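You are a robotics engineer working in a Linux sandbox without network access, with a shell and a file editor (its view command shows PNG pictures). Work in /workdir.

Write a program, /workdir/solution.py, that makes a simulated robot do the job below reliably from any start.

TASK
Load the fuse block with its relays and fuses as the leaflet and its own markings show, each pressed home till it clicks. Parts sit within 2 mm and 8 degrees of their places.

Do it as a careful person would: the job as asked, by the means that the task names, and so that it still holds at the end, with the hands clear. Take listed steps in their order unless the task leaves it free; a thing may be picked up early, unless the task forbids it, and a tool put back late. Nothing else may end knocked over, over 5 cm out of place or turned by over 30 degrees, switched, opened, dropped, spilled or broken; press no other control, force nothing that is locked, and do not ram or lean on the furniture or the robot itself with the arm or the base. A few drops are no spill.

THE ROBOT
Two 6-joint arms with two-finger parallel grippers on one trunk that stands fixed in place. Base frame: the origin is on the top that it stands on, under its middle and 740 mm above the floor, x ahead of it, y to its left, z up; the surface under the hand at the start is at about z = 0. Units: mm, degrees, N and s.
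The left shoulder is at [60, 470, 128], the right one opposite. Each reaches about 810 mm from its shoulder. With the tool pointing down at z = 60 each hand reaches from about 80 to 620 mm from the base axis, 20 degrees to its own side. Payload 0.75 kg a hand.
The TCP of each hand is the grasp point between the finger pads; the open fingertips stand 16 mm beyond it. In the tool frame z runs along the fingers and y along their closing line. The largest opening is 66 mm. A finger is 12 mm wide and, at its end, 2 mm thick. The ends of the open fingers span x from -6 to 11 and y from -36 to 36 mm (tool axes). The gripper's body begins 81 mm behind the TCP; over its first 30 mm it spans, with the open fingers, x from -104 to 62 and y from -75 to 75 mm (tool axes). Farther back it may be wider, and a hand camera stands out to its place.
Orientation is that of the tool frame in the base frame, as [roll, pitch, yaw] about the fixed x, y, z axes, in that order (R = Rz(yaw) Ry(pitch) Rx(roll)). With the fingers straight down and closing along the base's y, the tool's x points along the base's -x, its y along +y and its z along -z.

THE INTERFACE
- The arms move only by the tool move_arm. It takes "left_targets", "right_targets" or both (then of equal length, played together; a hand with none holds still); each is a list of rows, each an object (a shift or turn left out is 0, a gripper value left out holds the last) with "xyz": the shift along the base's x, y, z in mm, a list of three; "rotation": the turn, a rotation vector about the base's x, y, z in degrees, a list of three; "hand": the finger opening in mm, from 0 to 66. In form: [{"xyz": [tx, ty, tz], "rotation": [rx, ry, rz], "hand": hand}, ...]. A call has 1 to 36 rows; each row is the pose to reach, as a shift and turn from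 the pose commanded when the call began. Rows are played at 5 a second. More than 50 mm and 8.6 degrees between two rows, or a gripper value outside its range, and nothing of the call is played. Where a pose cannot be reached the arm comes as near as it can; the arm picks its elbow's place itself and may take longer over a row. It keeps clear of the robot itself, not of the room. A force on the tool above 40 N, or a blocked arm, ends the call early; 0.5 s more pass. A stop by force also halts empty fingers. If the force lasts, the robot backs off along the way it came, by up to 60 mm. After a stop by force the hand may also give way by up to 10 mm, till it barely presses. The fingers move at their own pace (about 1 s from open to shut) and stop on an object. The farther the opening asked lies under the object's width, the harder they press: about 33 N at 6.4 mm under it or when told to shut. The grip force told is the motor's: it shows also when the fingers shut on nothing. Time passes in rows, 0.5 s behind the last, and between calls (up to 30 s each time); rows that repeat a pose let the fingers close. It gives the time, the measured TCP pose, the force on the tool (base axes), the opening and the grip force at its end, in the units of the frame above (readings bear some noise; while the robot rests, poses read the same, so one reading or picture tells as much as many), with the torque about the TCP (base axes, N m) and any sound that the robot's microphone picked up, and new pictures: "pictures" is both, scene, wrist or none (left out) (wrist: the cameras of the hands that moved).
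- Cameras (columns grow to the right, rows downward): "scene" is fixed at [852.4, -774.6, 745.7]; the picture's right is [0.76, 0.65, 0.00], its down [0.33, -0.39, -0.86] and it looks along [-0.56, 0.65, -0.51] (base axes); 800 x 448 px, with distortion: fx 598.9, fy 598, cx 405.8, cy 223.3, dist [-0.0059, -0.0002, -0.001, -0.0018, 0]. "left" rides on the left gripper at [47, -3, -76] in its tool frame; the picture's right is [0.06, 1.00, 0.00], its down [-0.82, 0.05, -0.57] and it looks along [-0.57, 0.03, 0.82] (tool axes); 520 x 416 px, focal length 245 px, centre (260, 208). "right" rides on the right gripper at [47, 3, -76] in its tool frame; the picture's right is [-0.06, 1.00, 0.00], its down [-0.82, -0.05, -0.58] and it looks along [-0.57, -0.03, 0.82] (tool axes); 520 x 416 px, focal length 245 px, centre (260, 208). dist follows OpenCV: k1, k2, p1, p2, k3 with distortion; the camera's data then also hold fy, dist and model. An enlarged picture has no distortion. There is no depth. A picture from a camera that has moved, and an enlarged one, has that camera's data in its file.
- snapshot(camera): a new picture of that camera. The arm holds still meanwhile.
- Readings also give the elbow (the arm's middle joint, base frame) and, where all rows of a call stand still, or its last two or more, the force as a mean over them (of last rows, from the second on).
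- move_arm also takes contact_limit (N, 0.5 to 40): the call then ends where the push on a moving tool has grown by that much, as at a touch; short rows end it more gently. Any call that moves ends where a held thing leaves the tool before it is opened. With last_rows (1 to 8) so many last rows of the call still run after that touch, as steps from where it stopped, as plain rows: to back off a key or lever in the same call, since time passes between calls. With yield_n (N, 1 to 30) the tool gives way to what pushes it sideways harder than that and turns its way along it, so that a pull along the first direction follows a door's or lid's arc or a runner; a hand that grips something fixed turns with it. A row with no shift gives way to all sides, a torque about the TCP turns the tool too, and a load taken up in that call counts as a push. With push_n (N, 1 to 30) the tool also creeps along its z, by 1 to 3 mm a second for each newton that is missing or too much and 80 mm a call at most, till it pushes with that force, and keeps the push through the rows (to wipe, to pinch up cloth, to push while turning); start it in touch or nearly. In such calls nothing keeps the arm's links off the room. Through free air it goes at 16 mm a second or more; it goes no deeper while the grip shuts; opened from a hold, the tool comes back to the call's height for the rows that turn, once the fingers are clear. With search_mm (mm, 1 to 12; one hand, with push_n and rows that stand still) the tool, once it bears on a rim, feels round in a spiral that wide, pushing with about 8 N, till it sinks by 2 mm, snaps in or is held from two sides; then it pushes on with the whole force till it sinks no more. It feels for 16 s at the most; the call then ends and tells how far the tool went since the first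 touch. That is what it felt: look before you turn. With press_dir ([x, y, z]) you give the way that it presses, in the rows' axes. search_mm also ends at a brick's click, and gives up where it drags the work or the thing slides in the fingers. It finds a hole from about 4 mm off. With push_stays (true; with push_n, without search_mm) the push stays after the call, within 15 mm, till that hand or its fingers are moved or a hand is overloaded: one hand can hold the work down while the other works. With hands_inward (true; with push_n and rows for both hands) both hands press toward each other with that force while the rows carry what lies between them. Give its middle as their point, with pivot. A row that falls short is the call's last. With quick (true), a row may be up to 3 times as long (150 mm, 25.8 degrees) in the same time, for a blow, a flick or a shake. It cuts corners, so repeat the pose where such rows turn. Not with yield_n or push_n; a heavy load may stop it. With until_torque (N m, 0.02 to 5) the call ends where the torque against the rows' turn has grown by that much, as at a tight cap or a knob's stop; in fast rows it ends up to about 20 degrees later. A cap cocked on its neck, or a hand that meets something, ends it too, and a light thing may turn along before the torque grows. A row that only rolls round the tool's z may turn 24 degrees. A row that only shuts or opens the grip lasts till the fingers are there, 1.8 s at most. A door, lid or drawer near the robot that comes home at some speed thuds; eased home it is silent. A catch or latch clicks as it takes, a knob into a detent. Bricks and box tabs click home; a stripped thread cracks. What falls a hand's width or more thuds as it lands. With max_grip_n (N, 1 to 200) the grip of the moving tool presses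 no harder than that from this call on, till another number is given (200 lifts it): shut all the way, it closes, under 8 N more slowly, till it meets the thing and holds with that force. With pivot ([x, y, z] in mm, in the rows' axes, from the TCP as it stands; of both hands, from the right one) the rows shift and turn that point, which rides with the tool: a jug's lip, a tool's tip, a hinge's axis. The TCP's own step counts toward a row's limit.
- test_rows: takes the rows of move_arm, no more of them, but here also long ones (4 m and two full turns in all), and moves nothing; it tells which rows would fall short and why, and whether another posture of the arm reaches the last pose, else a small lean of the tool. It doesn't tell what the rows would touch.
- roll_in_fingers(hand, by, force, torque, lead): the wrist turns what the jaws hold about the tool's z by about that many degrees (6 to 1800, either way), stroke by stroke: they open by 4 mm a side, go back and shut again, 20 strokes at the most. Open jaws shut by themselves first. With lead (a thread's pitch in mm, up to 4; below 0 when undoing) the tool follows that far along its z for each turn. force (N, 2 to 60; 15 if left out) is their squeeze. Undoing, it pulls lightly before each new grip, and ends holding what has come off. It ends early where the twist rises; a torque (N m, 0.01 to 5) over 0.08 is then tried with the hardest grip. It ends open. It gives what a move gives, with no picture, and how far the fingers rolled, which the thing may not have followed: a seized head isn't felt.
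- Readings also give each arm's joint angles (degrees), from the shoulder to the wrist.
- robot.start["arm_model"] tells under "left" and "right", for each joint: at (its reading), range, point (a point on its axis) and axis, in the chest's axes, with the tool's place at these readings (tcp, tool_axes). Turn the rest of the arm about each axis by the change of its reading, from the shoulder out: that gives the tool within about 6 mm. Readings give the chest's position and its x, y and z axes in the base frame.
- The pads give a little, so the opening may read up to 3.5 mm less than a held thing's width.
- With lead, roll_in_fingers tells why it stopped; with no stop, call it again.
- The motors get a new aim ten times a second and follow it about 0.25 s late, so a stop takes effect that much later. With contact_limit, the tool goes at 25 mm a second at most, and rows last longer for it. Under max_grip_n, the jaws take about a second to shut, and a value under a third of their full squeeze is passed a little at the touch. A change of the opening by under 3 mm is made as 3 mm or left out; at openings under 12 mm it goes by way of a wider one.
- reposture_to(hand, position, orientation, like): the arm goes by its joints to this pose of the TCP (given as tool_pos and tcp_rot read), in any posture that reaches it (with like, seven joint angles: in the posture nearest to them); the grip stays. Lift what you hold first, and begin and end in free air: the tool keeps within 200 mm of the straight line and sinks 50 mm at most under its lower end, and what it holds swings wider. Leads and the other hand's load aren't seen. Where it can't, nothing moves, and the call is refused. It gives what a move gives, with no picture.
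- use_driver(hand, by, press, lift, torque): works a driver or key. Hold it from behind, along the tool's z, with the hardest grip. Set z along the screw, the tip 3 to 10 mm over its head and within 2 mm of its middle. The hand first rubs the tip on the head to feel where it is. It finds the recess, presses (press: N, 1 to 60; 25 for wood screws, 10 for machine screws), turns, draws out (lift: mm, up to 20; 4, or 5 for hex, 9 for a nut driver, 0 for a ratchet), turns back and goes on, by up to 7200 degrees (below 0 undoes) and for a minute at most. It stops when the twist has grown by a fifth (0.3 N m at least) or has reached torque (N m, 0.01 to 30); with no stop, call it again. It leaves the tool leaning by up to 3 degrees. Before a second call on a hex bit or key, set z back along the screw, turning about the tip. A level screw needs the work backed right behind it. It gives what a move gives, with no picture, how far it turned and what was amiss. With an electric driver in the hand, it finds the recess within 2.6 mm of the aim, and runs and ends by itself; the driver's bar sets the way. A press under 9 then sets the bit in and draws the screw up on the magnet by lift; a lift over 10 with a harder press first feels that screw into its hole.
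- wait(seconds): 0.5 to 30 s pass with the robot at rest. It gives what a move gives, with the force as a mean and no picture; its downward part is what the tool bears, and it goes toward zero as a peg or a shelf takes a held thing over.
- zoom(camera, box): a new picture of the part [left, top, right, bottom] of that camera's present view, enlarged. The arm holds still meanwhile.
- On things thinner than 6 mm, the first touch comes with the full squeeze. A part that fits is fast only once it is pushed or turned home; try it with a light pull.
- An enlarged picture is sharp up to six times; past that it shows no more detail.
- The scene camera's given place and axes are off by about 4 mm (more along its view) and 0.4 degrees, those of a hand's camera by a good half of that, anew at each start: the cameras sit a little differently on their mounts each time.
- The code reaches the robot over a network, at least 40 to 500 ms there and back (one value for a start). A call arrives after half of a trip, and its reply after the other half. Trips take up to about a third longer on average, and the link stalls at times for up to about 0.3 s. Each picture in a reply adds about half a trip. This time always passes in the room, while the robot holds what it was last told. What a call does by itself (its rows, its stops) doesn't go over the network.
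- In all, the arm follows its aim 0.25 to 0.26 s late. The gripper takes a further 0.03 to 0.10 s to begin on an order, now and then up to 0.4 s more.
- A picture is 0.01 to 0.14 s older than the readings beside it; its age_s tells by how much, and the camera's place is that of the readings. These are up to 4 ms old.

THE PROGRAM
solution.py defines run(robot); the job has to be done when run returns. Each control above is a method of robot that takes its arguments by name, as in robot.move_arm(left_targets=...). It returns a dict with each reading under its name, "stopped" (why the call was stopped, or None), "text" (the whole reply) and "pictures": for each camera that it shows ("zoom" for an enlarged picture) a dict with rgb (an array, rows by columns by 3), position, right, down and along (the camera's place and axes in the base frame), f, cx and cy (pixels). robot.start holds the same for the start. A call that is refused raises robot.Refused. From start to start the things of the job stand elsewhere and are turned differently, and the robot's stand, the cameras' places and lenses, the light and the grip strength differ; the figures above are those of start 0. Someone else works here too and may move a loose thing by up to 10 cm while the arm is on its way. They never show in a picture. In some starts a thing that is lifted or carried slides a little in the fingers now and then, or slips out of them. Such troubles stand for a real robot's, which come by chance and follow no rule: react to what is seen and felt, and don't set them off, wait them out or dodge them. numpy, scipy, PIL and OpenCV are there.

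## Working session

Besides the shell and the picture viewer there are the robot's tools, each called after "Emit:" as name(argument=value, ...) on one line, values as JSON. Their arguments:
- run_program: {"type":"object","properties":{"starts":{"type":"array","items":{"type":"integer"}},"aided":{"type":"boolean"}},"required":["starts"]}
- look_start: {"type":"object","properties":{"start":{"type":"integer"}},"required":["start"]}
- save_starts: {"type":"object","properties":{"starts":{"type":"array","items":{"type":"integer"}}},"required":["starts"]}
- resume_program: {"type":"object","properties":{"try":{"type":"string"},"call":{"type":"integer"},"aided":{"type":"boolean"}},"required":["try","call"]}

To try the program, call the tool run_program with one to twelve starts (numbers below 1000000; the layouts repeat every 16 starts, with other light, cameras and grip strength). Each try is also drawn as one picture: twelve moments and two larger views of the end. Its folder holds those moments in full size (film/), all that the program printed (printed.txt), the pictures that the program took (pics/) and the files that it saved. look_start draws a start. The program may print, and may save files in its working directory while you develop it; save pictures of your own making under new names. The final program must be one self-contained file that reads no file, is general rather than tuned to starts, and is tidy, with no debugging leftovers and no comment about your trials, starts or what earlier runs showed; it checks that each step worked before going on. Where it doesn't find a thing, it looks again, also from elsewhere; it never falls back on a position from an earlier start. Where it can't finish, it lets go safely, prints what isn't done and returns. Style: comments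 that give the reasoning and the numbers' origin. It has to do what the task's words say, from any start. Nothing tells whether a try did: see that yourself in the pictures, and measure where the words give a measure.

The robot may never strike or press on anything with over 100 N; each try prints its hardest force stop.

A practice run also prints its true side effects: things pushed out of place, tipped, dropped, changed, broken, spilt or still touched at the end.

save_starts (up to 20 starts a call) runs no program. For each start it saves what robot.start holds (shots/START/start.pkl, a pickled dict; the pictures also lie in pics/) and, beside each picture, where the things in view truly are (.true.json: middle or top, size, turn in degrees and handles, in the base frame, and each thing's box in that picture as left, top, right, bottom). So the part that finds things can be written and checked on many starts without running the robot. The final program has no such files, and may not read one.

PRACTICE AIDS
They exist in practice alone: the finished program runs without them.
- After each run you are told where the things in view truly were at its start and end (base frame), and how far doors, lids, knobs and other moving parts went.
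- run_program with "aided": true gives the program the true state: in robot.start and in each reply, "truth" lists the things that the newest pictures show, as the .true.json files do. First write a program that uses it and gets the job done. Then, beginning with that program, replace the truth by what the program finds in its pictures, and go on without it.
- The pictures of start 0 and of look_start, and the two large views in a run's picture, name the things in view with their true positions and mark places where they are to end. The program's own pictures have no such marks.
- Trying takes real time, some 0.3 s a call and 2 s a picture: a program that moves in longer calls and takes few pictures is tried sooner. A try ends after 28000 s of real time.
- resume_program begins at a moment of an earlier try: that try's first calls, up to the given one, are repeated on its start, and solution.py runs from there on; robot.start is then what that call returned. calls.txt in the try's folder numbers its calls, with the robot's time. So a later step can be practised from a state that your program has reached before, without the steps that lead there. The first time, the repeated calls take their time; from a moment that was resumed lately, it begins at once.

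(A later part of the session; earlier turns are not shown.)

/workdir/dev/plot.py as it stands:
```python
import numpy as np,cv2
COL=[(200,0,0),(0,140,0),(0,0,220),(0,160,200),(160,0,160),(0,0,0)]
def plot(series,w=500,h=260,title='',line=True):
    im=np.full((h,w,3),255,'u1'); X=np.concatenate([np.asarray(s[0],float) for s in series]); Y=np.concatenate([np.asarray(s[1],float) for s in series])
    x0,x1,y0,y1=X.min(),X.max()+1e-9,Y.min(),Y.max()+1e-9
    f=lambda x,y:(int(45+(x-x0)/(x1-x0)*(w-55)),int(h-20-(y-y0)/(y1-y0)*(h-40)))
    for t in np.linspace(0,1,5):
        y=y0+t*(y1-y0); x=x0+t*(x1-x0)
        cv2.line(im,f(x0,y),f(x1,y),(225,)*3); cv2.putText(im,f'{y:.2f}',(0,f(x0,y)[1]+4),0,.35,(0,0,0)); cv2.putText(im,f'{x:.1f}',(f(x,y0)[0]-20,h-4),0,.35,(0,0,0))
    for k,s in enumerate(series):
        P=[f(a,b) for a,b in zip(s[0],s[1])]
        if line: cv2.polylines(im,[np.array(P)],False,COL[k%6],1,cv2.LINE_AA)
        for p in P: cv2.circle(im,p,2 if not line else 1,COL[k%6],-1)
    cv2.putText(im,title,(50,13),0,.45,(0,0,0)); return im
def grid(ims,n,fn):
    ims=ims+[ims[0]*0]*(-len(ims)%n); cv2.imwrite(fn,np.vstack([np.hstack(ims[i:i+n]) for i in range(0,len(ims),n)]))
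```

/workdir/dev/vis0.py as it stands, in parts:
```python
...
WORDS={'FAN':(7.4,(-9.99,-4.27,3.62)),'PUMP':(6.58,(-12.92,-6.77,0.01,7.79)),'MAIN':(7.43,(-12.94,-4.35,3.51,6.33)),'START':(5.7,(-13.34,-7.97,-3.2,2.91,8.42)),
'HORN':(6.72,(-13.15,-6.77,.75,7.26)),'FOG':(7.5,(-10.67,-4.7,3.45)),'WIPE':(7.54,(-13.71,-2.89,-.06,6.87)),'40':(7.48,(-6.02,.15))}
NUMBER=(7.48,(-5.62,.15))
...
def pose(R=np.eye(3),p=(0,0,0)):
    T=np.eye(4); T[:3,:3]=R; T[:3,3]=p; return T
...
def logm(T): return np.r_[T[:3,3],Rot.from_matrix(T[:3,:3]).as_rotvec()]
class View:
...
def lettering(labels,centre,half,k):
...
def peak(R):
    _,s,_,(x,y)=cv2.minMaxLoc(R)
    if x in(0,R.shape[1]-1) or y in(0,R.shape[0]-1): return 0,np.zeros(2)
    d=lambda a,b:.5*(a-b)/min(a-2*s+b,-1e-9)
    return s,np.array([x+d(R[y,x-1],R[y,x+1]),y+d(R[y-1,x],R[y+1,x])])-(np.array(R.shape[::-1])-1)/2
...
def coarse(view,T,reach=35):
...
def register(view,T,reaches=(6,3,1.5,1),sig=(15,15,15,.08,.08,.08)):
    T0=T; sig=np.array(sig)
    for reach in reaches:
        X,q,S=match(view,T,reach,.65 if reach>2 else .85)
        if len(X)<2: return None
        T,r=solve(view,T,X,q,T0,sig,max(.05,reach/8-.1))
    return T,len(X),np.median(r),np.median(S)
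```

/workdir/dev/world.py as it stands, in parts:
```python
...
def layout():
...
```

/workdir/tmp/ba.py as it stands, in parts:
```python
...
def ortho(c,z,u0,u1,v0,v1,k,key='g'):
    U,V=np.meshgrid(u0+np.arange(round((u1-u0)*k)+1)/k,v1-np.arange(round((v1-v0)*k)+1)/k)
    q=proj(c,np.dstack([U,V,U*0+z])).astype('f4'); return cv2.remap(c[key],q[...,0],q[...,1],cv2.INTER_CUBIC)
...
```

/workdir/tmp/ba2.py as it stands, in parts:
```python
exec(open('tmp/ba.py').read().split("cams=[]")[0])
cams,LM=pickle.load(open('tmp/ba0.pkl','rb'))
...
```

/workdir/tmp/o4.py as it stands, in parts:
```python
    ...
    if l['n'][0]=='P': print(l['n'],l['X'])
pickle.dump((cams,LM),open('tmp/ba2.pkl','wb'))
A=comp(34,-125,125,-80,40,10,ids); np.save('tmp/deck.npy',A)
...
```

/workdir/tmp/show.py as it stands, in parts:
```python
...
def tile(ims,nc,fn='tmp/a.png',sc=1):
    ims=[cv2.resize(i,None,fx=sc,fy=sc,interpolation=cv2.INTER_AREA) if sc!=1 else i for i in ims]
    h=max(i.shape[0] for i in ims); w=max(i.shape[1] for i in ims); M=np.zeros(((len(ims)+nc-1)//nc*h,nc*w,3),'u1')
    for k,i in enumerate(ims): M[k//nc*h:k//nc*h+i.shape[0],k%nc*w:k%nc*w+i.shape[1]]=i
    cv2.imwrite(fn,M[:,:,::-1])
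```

View /workdir/tmp/a.png

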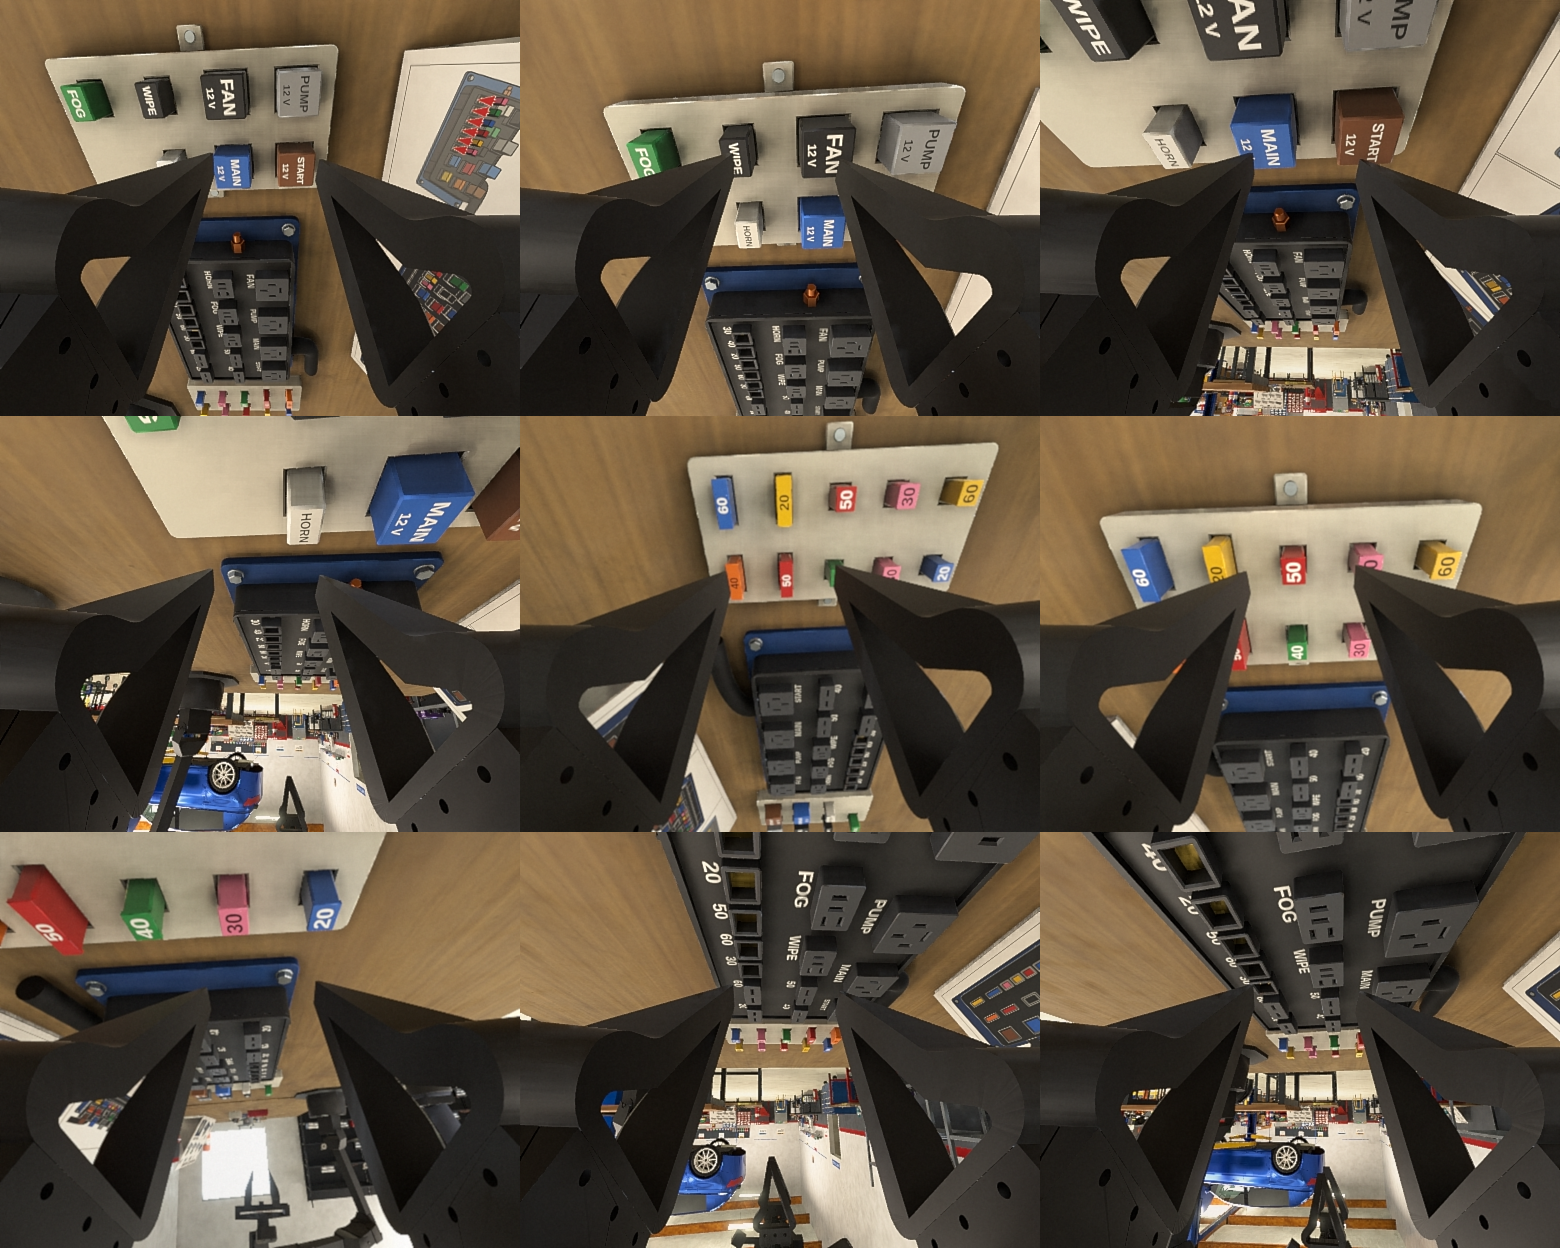

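```bash
cd /workdir; cat > tmp/an3.py <<'E'
import sys; sys.path.insert(0,'dev')
from plot import *; from kin import *; from vis0 import *; import world,pickle,time
from scipy.optimize import least_squares
np.set_printoptions(precision=2,suppress=True,linewidth=200)
M,P=world.layout()
def blockT(s,off=(277,-25)):
    a,t=P[s]; return pose(Rot.from_euler('z',a).as_matrix(),[*t,0])@pose(p=[*off,0])
for s in (7,0):
  L=pickle.load(open(f'runs/007_start{s}/log.pkl','rb')); B=blockT(s)
  for side in ('left','right'):
    Km=Kin(L[0]['r'],side); obs=[]; E=None
    for l in L:
        if l['kind']!='snap' or l['side']!=side or l['tag']!='block': continue
        V=View(l['r']['pictures'][side]); 
        T0=inv(V.T)@B if E is None else E@inv(V.T)@B
        sc,T=coarse(V,T0); r=register(V,T)
        if r is None or r[1]<4 or r[2]>.12:
            r=register(V,T0,(10,6,3,1.5,1))
        if r is None or r[1]<4 or r[2]>.12: print('fail',sc,r and r[1:]); continue
        T=r[0]; E=T@inv(inv(V.T)@B)
        Tt=pose(Rot.from_euler('xyz',l['last'][side+'_tcp_rot'],degrees=True).as_matrix(),l['last'][side+'_tool_pos'])
        q=Km.ik(Tt[:3,3],Tt[:3,:3],np.radians(l['last'][side+'_joint angles'])[J6])[0]
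        obs.append((q,Tt,inv(Tt)@V.T,B@inv(T),r[1:]))
    m0=obs[0][2]; print(s,side,logm(m0)[:3],np.std([o[2][:3,3] for o in obs],0))
    for q,Tt,m,C,r in obs:
        true=C@inv(m0); dq=Km.ik(true[:3,3],true[:3,:3],q)[0]-q
        print(np.degrees(q).round(),true[:3,3]-Tt[:3,3],Rot.from_matrix(true[:3,:3]@Tt[:3,:3].T).as_rotvec(degrees=True),np.degrees(dq),r[0])
    pickle.dump(obs,open(f'tmp/obs_{s}_{side}.pkl','wb'))
E
python3 tmp/an3.py
```

```text
7 left [ 45.54  -2.17 -75.79] [0.24 0.24 0.21]
[ 58.  25.  84.  29.  39. -44.] [-9.38  2.94 -6.22] [ 2.22 -4.39 -5.67] [ 1.1  -0.34  0.93 -2.63  0.42 -4.5 ] 11
[ 54.  33.  74.  38.  50. -63.] [-8.09  4.47 -7.71] [ 1.77 -4.15 -5.66] [ 0.84 -0.26  0.89 -2.58  0.69 -4.74] 7
[ 64.  41.  50.  12.  67. -26.] [-5.02  5.3  -4.83] [ 2.24 -3.74 -5.13] [ 0.99 -0.69  1.55 -2.7   0.37 -4.39] 12
[ 64.  41.  50.   3.  90. -28.] [-3.03  5.28 -0.31] [ 2.16 -1.85 -5.34] [ 1.05 -0.43  0.8  -2.67  0.93 -4.23] 15
[ 54.  42.  52.  27.  63. -50.] [-7.34  4.97 -6.5 ] [ 2.26 -4.61 -5.07] [ 1.15 -1.12  2.21 -3.28 -0.22 -4.53] 4
[ 58.  44.  46.  25.  66. -45.] [-6.15  5.29 -7.36] [ 1.88 -4.17 -4.9 ] [ 0.91 -1.01  2.32 -2.59 -0.16 -4.79] 7
[ 64.  44.  49.  21.  51. -31.] [-7.34  4.29 -7.6 ] [ 2.3  -4.71 -4.75] [ 0.98 -0.68  1.77 -2.62  0.2  -4.56] 7
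[ 59.  35.  66.  26.  56. -48.] [-6.7   5.56 -6.96] [ 1.86 -4.05 -5.51] [ 0.94 -0.52  1.32 -2.7   0.4  -4.58] 13
[ 64.  44.  47.  18.  65. -34.] [-5.35  5.71 -6.08] [ 2.   -4.   -5.08] [ 0.91 -0.85  1.93 -2.55  0.18 -4.66] 12
[ 59.  36.  62.  22.  57. -39.] [-6.8   5.09 -6.28] [ 2.24 -4.01 -5.36] [ 1.02 -0.58  1.36 -2.83  0.42 -4.39] 13
[ 58.  40.  47.  13.  76. -33.] [-5.35  5.61 -3.95] [ 2.36 -3.34 -4.98] [ 1.09 -1.06  2.07 -2.91  0.07 -4.24] 12
[ 60.  40.  52.   4.  84. -27.] [-3.91  4.92 -0.62] [ 2.6  -1.86 -5.39] [ 1.07 -0.2   0.34 -2.68  1.39 -4.16] 14
[ 58.  32.  75.  29.  51. -52.] [-7.06  5.33 -6.36] [ 1.85 -3.91 -5.77] [ 0.95 -0.35  0.92 -2.82  0.64 -4.37] 12
[ 60.  41.  47.  10.  79. -34.] [-4.53  5.89 -2.38] [ 2.32 -2.94 -5.25] [ 1.05 -0.79  1.43 -2.84  0.62 -4.3 ] 15
fail 0.38710322976112366 (2, np.float64(0.000786941721203744), np.float64(0.9332576394081116))
7 right [ 47.5    1.4  -76.68] [0.25 0.15 0.16]
[ 53.   7. 103.  10.  62. -47.] [-1.62 -4.41 -1.38] [-2.5  -0.51  1.93] [ 0.65  0.38 -0.57 -2.1   1.96 -0.27] 13
[ 48.  10. 101.   2.  69. -48.] [-1.03 -3.81  0.12] [-2.58 -0.48  1.65] [ 0.81  0.36 -0.53 -2.23  1.77 -0.03] 9
[ 42.  21.  89.  24.  57. -63.] [-6.78 -2.31 -3.44] [-2.44 -1.16  2.23] [ 1.2  -0.26  0.37 -2.89  0.68  0.22] 4
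[ 44.  12.  99.   2.  70. -49.] [-1.56 -3.43 -0.  ] [-2.59 -0.38  1.65] [ 0.88  0.34 -0.48 -2.27  1.68  0.07] 8
[ 52.  12.  95.   6.  65. -33.] [-1.04 -3.15 -1.33] [-2.47 -0.52  1.62] [ 0.68  0.54 -0.75 -2.05  1.86 -0.18] 8
[ 40.   2. 114.  39.  47. -73.] [-7.23 -1.68 -4.48] [-1.98  0.12  2.85] [ 0.71  0.37 -0.35 -2.08  1.85 -0.24] 9
[ 43.   8. 104.  10.  62. -54.] [-3.27 -3.7  -1.46] [-2.47 -0.06  2.06] [ 0.78  0.29 -0.4  -2.08  1.79 -0.25] 8
[ 47.   3. 117.  24.  47. -58.] [-4.87 -3.43 -3.14] [-2.17 -0.09  2.62] [ 0.68  0.32 -0.36 -2.08  1.8  -0.32] 8
[ 51.  32.  68.   5.  75. -39.] [-0.13 -2.53 -0.99] [-2.59  0.98  1.37] [ 0.15  1.67 -2.82 -0.9   3.84 -0.78] 4
[ 49.   8. 107.   5.  60. -35.] [-1.75 -3.69 -0.69] [-2.32 -0.43  1.92] [ 0.75  0.27 -0.38 -2.08  1.6  -0.18] 9
[ 44.  15. 102.  45.  46. -78.] [-8.16 -1.53 -4.5 ] [-1.87 -0.05  2.95] [ 0.64  0.34 -0.41 -2.15  1.98 -0.16] 5
[ 44.  11.  95.   2.  75. -52.] [-1.18 -3.8  -0.03] [-2.42 -0.37  1.43] [ 0.74  0.28 -0.37 -2.09  1.51 -0.09] 7
[ 56.  24.  82.   7.  65. -36.] [-1.96 -3.45 -1.23] [-2.2  -0.93  1.55] [ 0.72  0.21 -0.36 -2.12  1.48 -0.06] 9
fail 0.403896689414978 (2, np.float64(0.0007154959777352049), np.float64(0.9333982467651367))
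0 left [ 45.81  -1.77 -75.83] [0.23 0.2  0.2 ]
[83. 18. 91.  1. 58. -1.] [ 2.65 -7.06 -2.81] [-1.11 -0.23 -1.01] [-0.3   0.88 -0.59  0.28 -1.39 -1.48] 6
[82. 29. 69.  1. 81. -8.] [ 3.32 -7.45 -4.02] [-1.14  0.12 -0.93] [-0.38  1.02 -0.9   0.32 -1.2  -1.39] 5
[ 76.  12. 100.   4.  58. -12.] [ 2.01 -6.28 -3.29] [-1.09 -1.41 -1.04] [ 0.37  0.63 -0.08 -1.08 -1.93 -0.37] 10
[ 73.  25.  77.   6.  68. -24.] [ 1.41 -6.74 -3.21] [-1.02 -1.55 -0.81] [ 0.5   0.61 -0.26 -1.14 -1.77 -0.23] 14
[ 70.   2. 120.  27.  22. -35.] [ 1.92 -5.31 -0.06] [-0.71 -1.92 -0.54] [ 0.54  0.62 -0.34 -1.48 -1.78  0.15] 9
[ 70.   2. 121.  45.  26. -63.] [ 2.42 -4.63 -1.61] [-0.5  -2.06 -0.17] [ 0.62  0.63 -0.3  -1.01 -2.   -0.26] 8
[ 71.  13.  96.  11.  47. -22.] [ 1.61 -6.48 -1.41] [-1.   -1.76 -0.77] [ 0.5   0.59 -0.24 -1.22 -1.87 -0.2 ] 12
[ 69.  13.  94.   3.  71. -23.] [ 1.97 -6.07 -3.9 ] [-0.92 -1.42 -0.97] [ 0.51  0.54 -0.   -1.03 -1.89 -0.21] 16
[ 77.   4. 113.  22.  32. -34.] [ 1.02 -5.94 -0.56] [-0.73 -2.01 -0.58] [ 0.73  0.65 -0.54 -2.28 -1.54  0.88] 4
[ 73.   8. 104.  23.  38. -39.] [ 1.36 -6.31 -1.91] [-1.01 -1.71 -0.48] [ 0.53  0.71 -0.25 -0.93 -1.99 -0.37] 12
[80. 15. 95.  2. 63. -7.] [ 1.51 -7.09 -3.45] [-1.1  -1.48 -0.99] [ 0.49  0.74 -0.28 -1.33 -1.79 -0.1 ] 6
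[ 71.  21.  90.  17.  39. -27.] [ 1.74 -5.75 -0.8 ] [-1.03 -1.81 -0.59] [ 0.4   0.52 -0.25 -1.1  -1.84 -0.32] 9
[ 73.  18.  97.  20.  29. -28.] [ 1.12 -5.8  -0.67] [-0.99 -1.89 -0.65] [ 0.45  0.62 -0.32 -1.15 -1.85 -0.36] 9
fail 0.26315680146217346 None
fail 0.566031813621521 (2, np.float64(0.00024458254288440694), np.float64(0.9233877658843994))
fail 0.41221097111701965 (2, np.float64(0.00012100198804423454), np.float64(0.9246794879436493))
0 right [ 47.24   1.67 -76.06] [0.17 0.2  0.24]
[ 77.  19.  84.   7.  54. -14.] [ 2.94 -5.15  1.58] [0.65 2.76 1.29] [-1.92 -0.72  1.02  4.79  0.31 -4.64] 4
[ 70.  -1. 117.  18.  32. -28.] [ 4.52 -3.29  2.52] [0.78 2.14 0.47] [-2.28 -0.25  0.07  5.68  1.46 -5.79] 6
[82. 30. 72.  2. 65. -6.] [ 2.28 -6.68  1.63] [1.28 3.36 1.4 ] [-1.9  -1.73  2.88  4.73 -1.55 -4.62] 4
[ 71.  10. 101.   3.  60. -12.] [ 0.88 -3.65  1.84] [0.56 3.21 0.84] [-1.98 -0.26  0.11  4.1   1.05 -4.27] 11
[ 70.  10. 103.  15.  41. -27.] [ 3.73 -3.43  2.81] [0.97 2.29 0.76] [-1.99 -0.33  0.26  5.06  1.06 -5.07] 6
[ 70.  -1. 116.  21.  37. -35.] [ 3.52 -3.05  3.01] [0.95 2.35 0.73] [-2.29 -0.25  0.14  5.52  1.61 -5.66] 7
[ 77.  21.  85.   5.  65. -21.] [ 0.88 -4.68  2.75] [0.42 3.44 1.12] [-1.82 -0.56  0.55  4.2   0.87 -4.1 ] 7
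[ 70.  20.  95.  19.  43. -35.] [ 3.99 -3.21  3.44] [0.99 2.41 0.67] [-1.84 -0.28  0.2   4.67  1.24 -4.55] 6
[ 76.  25.  79.   7.  59. -19.] [ 2.32 -5.2   2.32] [0.57 2.85 1.23] [-1.76 -0.67  0.86  4.23  0.59 -4.13] 6
[ 73.  20.  88.   4.  60. -15.] [ 1.44 -4.14  1.97] [0.64 3.07 1.03] [-1.81 -0.42  0.41  4.17  0.78 -4.13] 8
[ 74.  -0. 110.  10.  52. -23.] [ 1.31 -3.62  2.38] [0.61 2.99 1.03] [-2.25 -0.33  0.2   4.77  1.27 -4.95] 6
```

```bash
cd /workdir; cat > tmp/o5.py <<'E'
exec(open('tmp/ba.py').read().split("cams=[]")[0])
cams,LM=pickle.load(open('tmp/ba2.pkl','rb'))
sys.path.insert(0,'tmp'); from show import tile
def rule(A,u0,v1,k,step=10):
    A=A.copy()
    for u in range(int(np.ceil(u0/step))*step,int(u0+A.shape[1]/k),step): cv2.putText(A,str(u),(int((u-u0)*k)-12,10),0,.3,(255,255,0)); cv2.line(A,(int((u-u0)*k),12),(int((u-u0)*k),18),(255,255,0))
    for v in range(int(v1//step)*step,int(v1-A.shape[0]/k),-step): cv2.putText(A,str(v),(0,int((v1-v)*k)+4),0,.3,(255,255,0)); cv2.line(A,(24,int((v1-v)*k)),(30,int((v1-v)*k)),(255,255,0))
    return A
k=4.5
ims=[rule(ortho(cams[44],40.2,-325,-185,-115,115,k,'rgb'),-325,115,k),rule(ortho(cams[4],37.1,180,320,-115,115,k,'rgb'),180,115,k)]
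tile(ims,2)
E
python3 tmp/o5.py
```

```text
(no output)
```

View /workdir/tmp/a.png

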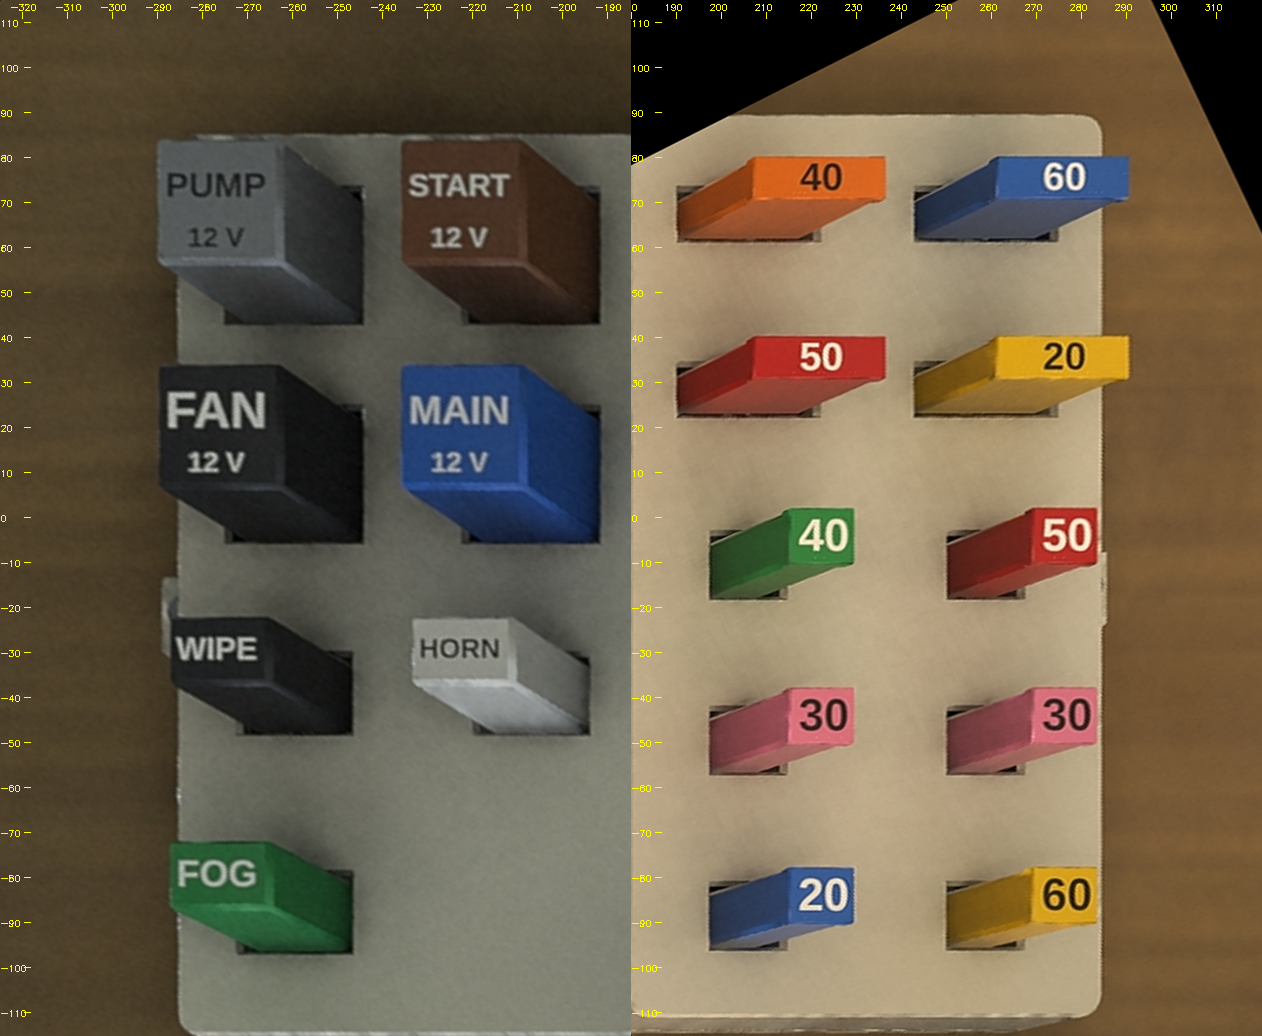

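```bash
cd /workdir; cat > tmp/o6.py <<'E'
exec(open('tmp/o5.py').read().split("k=4.5")[0])
from vis0 import lettering,peak,WORDS,NUMBER
import vis0
k=3
ims=[]
for z in (19,21,23):
    A=np.dstack([(lambda a:np.clip(a/np.percentile(a,80)*180,0,255))(ortho(cams[i],z,185,315,-115,110,k)) for i in (4,20,45)]).astype('u1'); ims.append(rule(A,185,110,k,20))
A=np.dstack([(lambda a:np.clip(a/np.percentile(a,80)*180,0,255))(ortho(cams[i],21,-315,-185,-115,110,k)) for i in (0,16,41)]).astype('u1'); ims.append(rule(A,-315,110,k,20))
tile(ims,4)
TXT={'black cube':'FAN','grey cube':'PUMP','blue cube':'MAIN','brown cube':'START','white micro':'HORN','green micro':'FOG','black micro':'WIPE','red maxi':'50','orange maxi':'40','blue maxi':'60','yellow maxi':'20','pink cartridge':'30','green cartridge':'40','blue cartridge':'20','red cartridge':'50','yellow cartridge':'60'}
tops={'cube':(40.2,(14,14)),'micro':(40.2,(11.5,7.75)),'maxi':(36.1,(14.6,4.5)),'cartridge':(37.1,(7,6))}
for n,m in M.items():
    z,h=tops[n.split()[1]]; t=TXT[' '.join(n.split()[:2])]; c=np.round(m)-[277,20]; out=[]
    for i in ((3,44) if m[0]<100 else (4,45)):
        I=ortho(cams[i],z,c[0]-18,c[0]+18,c[1]-16,c[1]+16,8)[::-1].copy(); best=(0,)
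        for s in np.arange(.6,1.2,.005):
            H,xs=WORDS.get(t,NUMBER); hf=np.array([-xs[0]+1.2,H/2+1])
            T=cv2.GaussianBlur(lettering([(t,0,0)],(0,0),hf,8*s),(0,0),1.5)
            for sg in (1,-1):
                sc,d=peak(sg*cv2.matchTemplate(I,T,cv2.TM_CCOEFF_NORMED))
                if sc>best[0]: best=(round(sc,2),sg,round(s,3),d/8)
        out.append(best)
    print(n,t,*out)
E
python3 tmp/o6.py | sed 's/np.float64//g; s/array//g'
```

```text
black cube relay FAN (0.43, 1, (0.61), ([-2.09, -9.02])) (0.47, 1, (0.625), ([-2.17, -8.95]))
black micro relay WIPE (0.4, -1, (0.625), ([ 3.21, -3.93])) (0.39, 1, (0.625), ([-0.31,  0.55]))
blue cartridge fuse 20 (0.41, 1, (0.7), ([ 7.11, -4.76])) (0.39, 1, (0.63), ([ 2.46, -9.97]))
blue cube relay MAIN (0.49, -1, (0.61), ([ 1.  , -8.95])) (0.54, -1, (0.605), ([ 1.03, -8.94]))
blue maxi fuse 60 (0.71, -1, (0.855), ([0.28, 1.29])) (0.74, -1, (0.82), ([-0.51,  0.98]))
brown cube relay START (0.52, 1, (0.93), ([ 0.08, -5.94])) (0.56, 1, (0.93), ([ 0.04, -5.9 ]))
green cartridge fuse 40 (0.64, -1, (0.97), ([-0.12,  1.15])) (0.64, -1, (0.95), ([-0.15,  0.89]))
green micro relay FOG (0.35, -1, (0.625), ([10.38,  2.36])) (0.37, 1, (0.625), ([9.97, 3.66]))
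grey cube relay PUMP (0.38, -1, (0.98), ([1.06, 1.01])) (0.41, 1, (0.76), ([ 5.92, -7.49]))
orange maxi fuse 40 (0.68, 1, (0.86), ([0.12, 1.29])) (0.75, 1, (0.895), ([-0.63,  1.02]))
pink cartridge fuse 1 30 (0.85, 1, (0.95), ([-0.14,  1.28])) (0.88, 1, (0.97), ([-0.14,  1.11]))
pink cartridge fuse 2 30 (0.79, -1, (0.945), ([-0.04,  1.4 ])) (0.78, -1, (0.96), ([-0.22,  1.22]))
red cartridge fuse 50 (0.81, -1, (0.95), ([-0.05,  1.26])) (0.82, -1, (0.945), ([-0.29,  1.  ]))
red maxi fuse 50 (0.68, 1, (0.94), ([0.89, 1.62])) (0.71, 1, (0.965), ([-0.41,  1.51]))
white micro relay HORN (0.26, 1, (0.615), ([ 4.69, -4.14])) (0.29, 1, (0.6), ([  7.53, -10.53]))
yellow cartridge fuse 60 (0.39, 1, (0.78), ([-12.46,   2.63])) (0.45, 1, (0.65), ([10.66, -3.5 ]))
yellow maxi fuse 20 (0.71, 1, (0.98), ([0.89, 1.73])) (0.75, 1, (0.99), ([-0.56,  1.56]))
```

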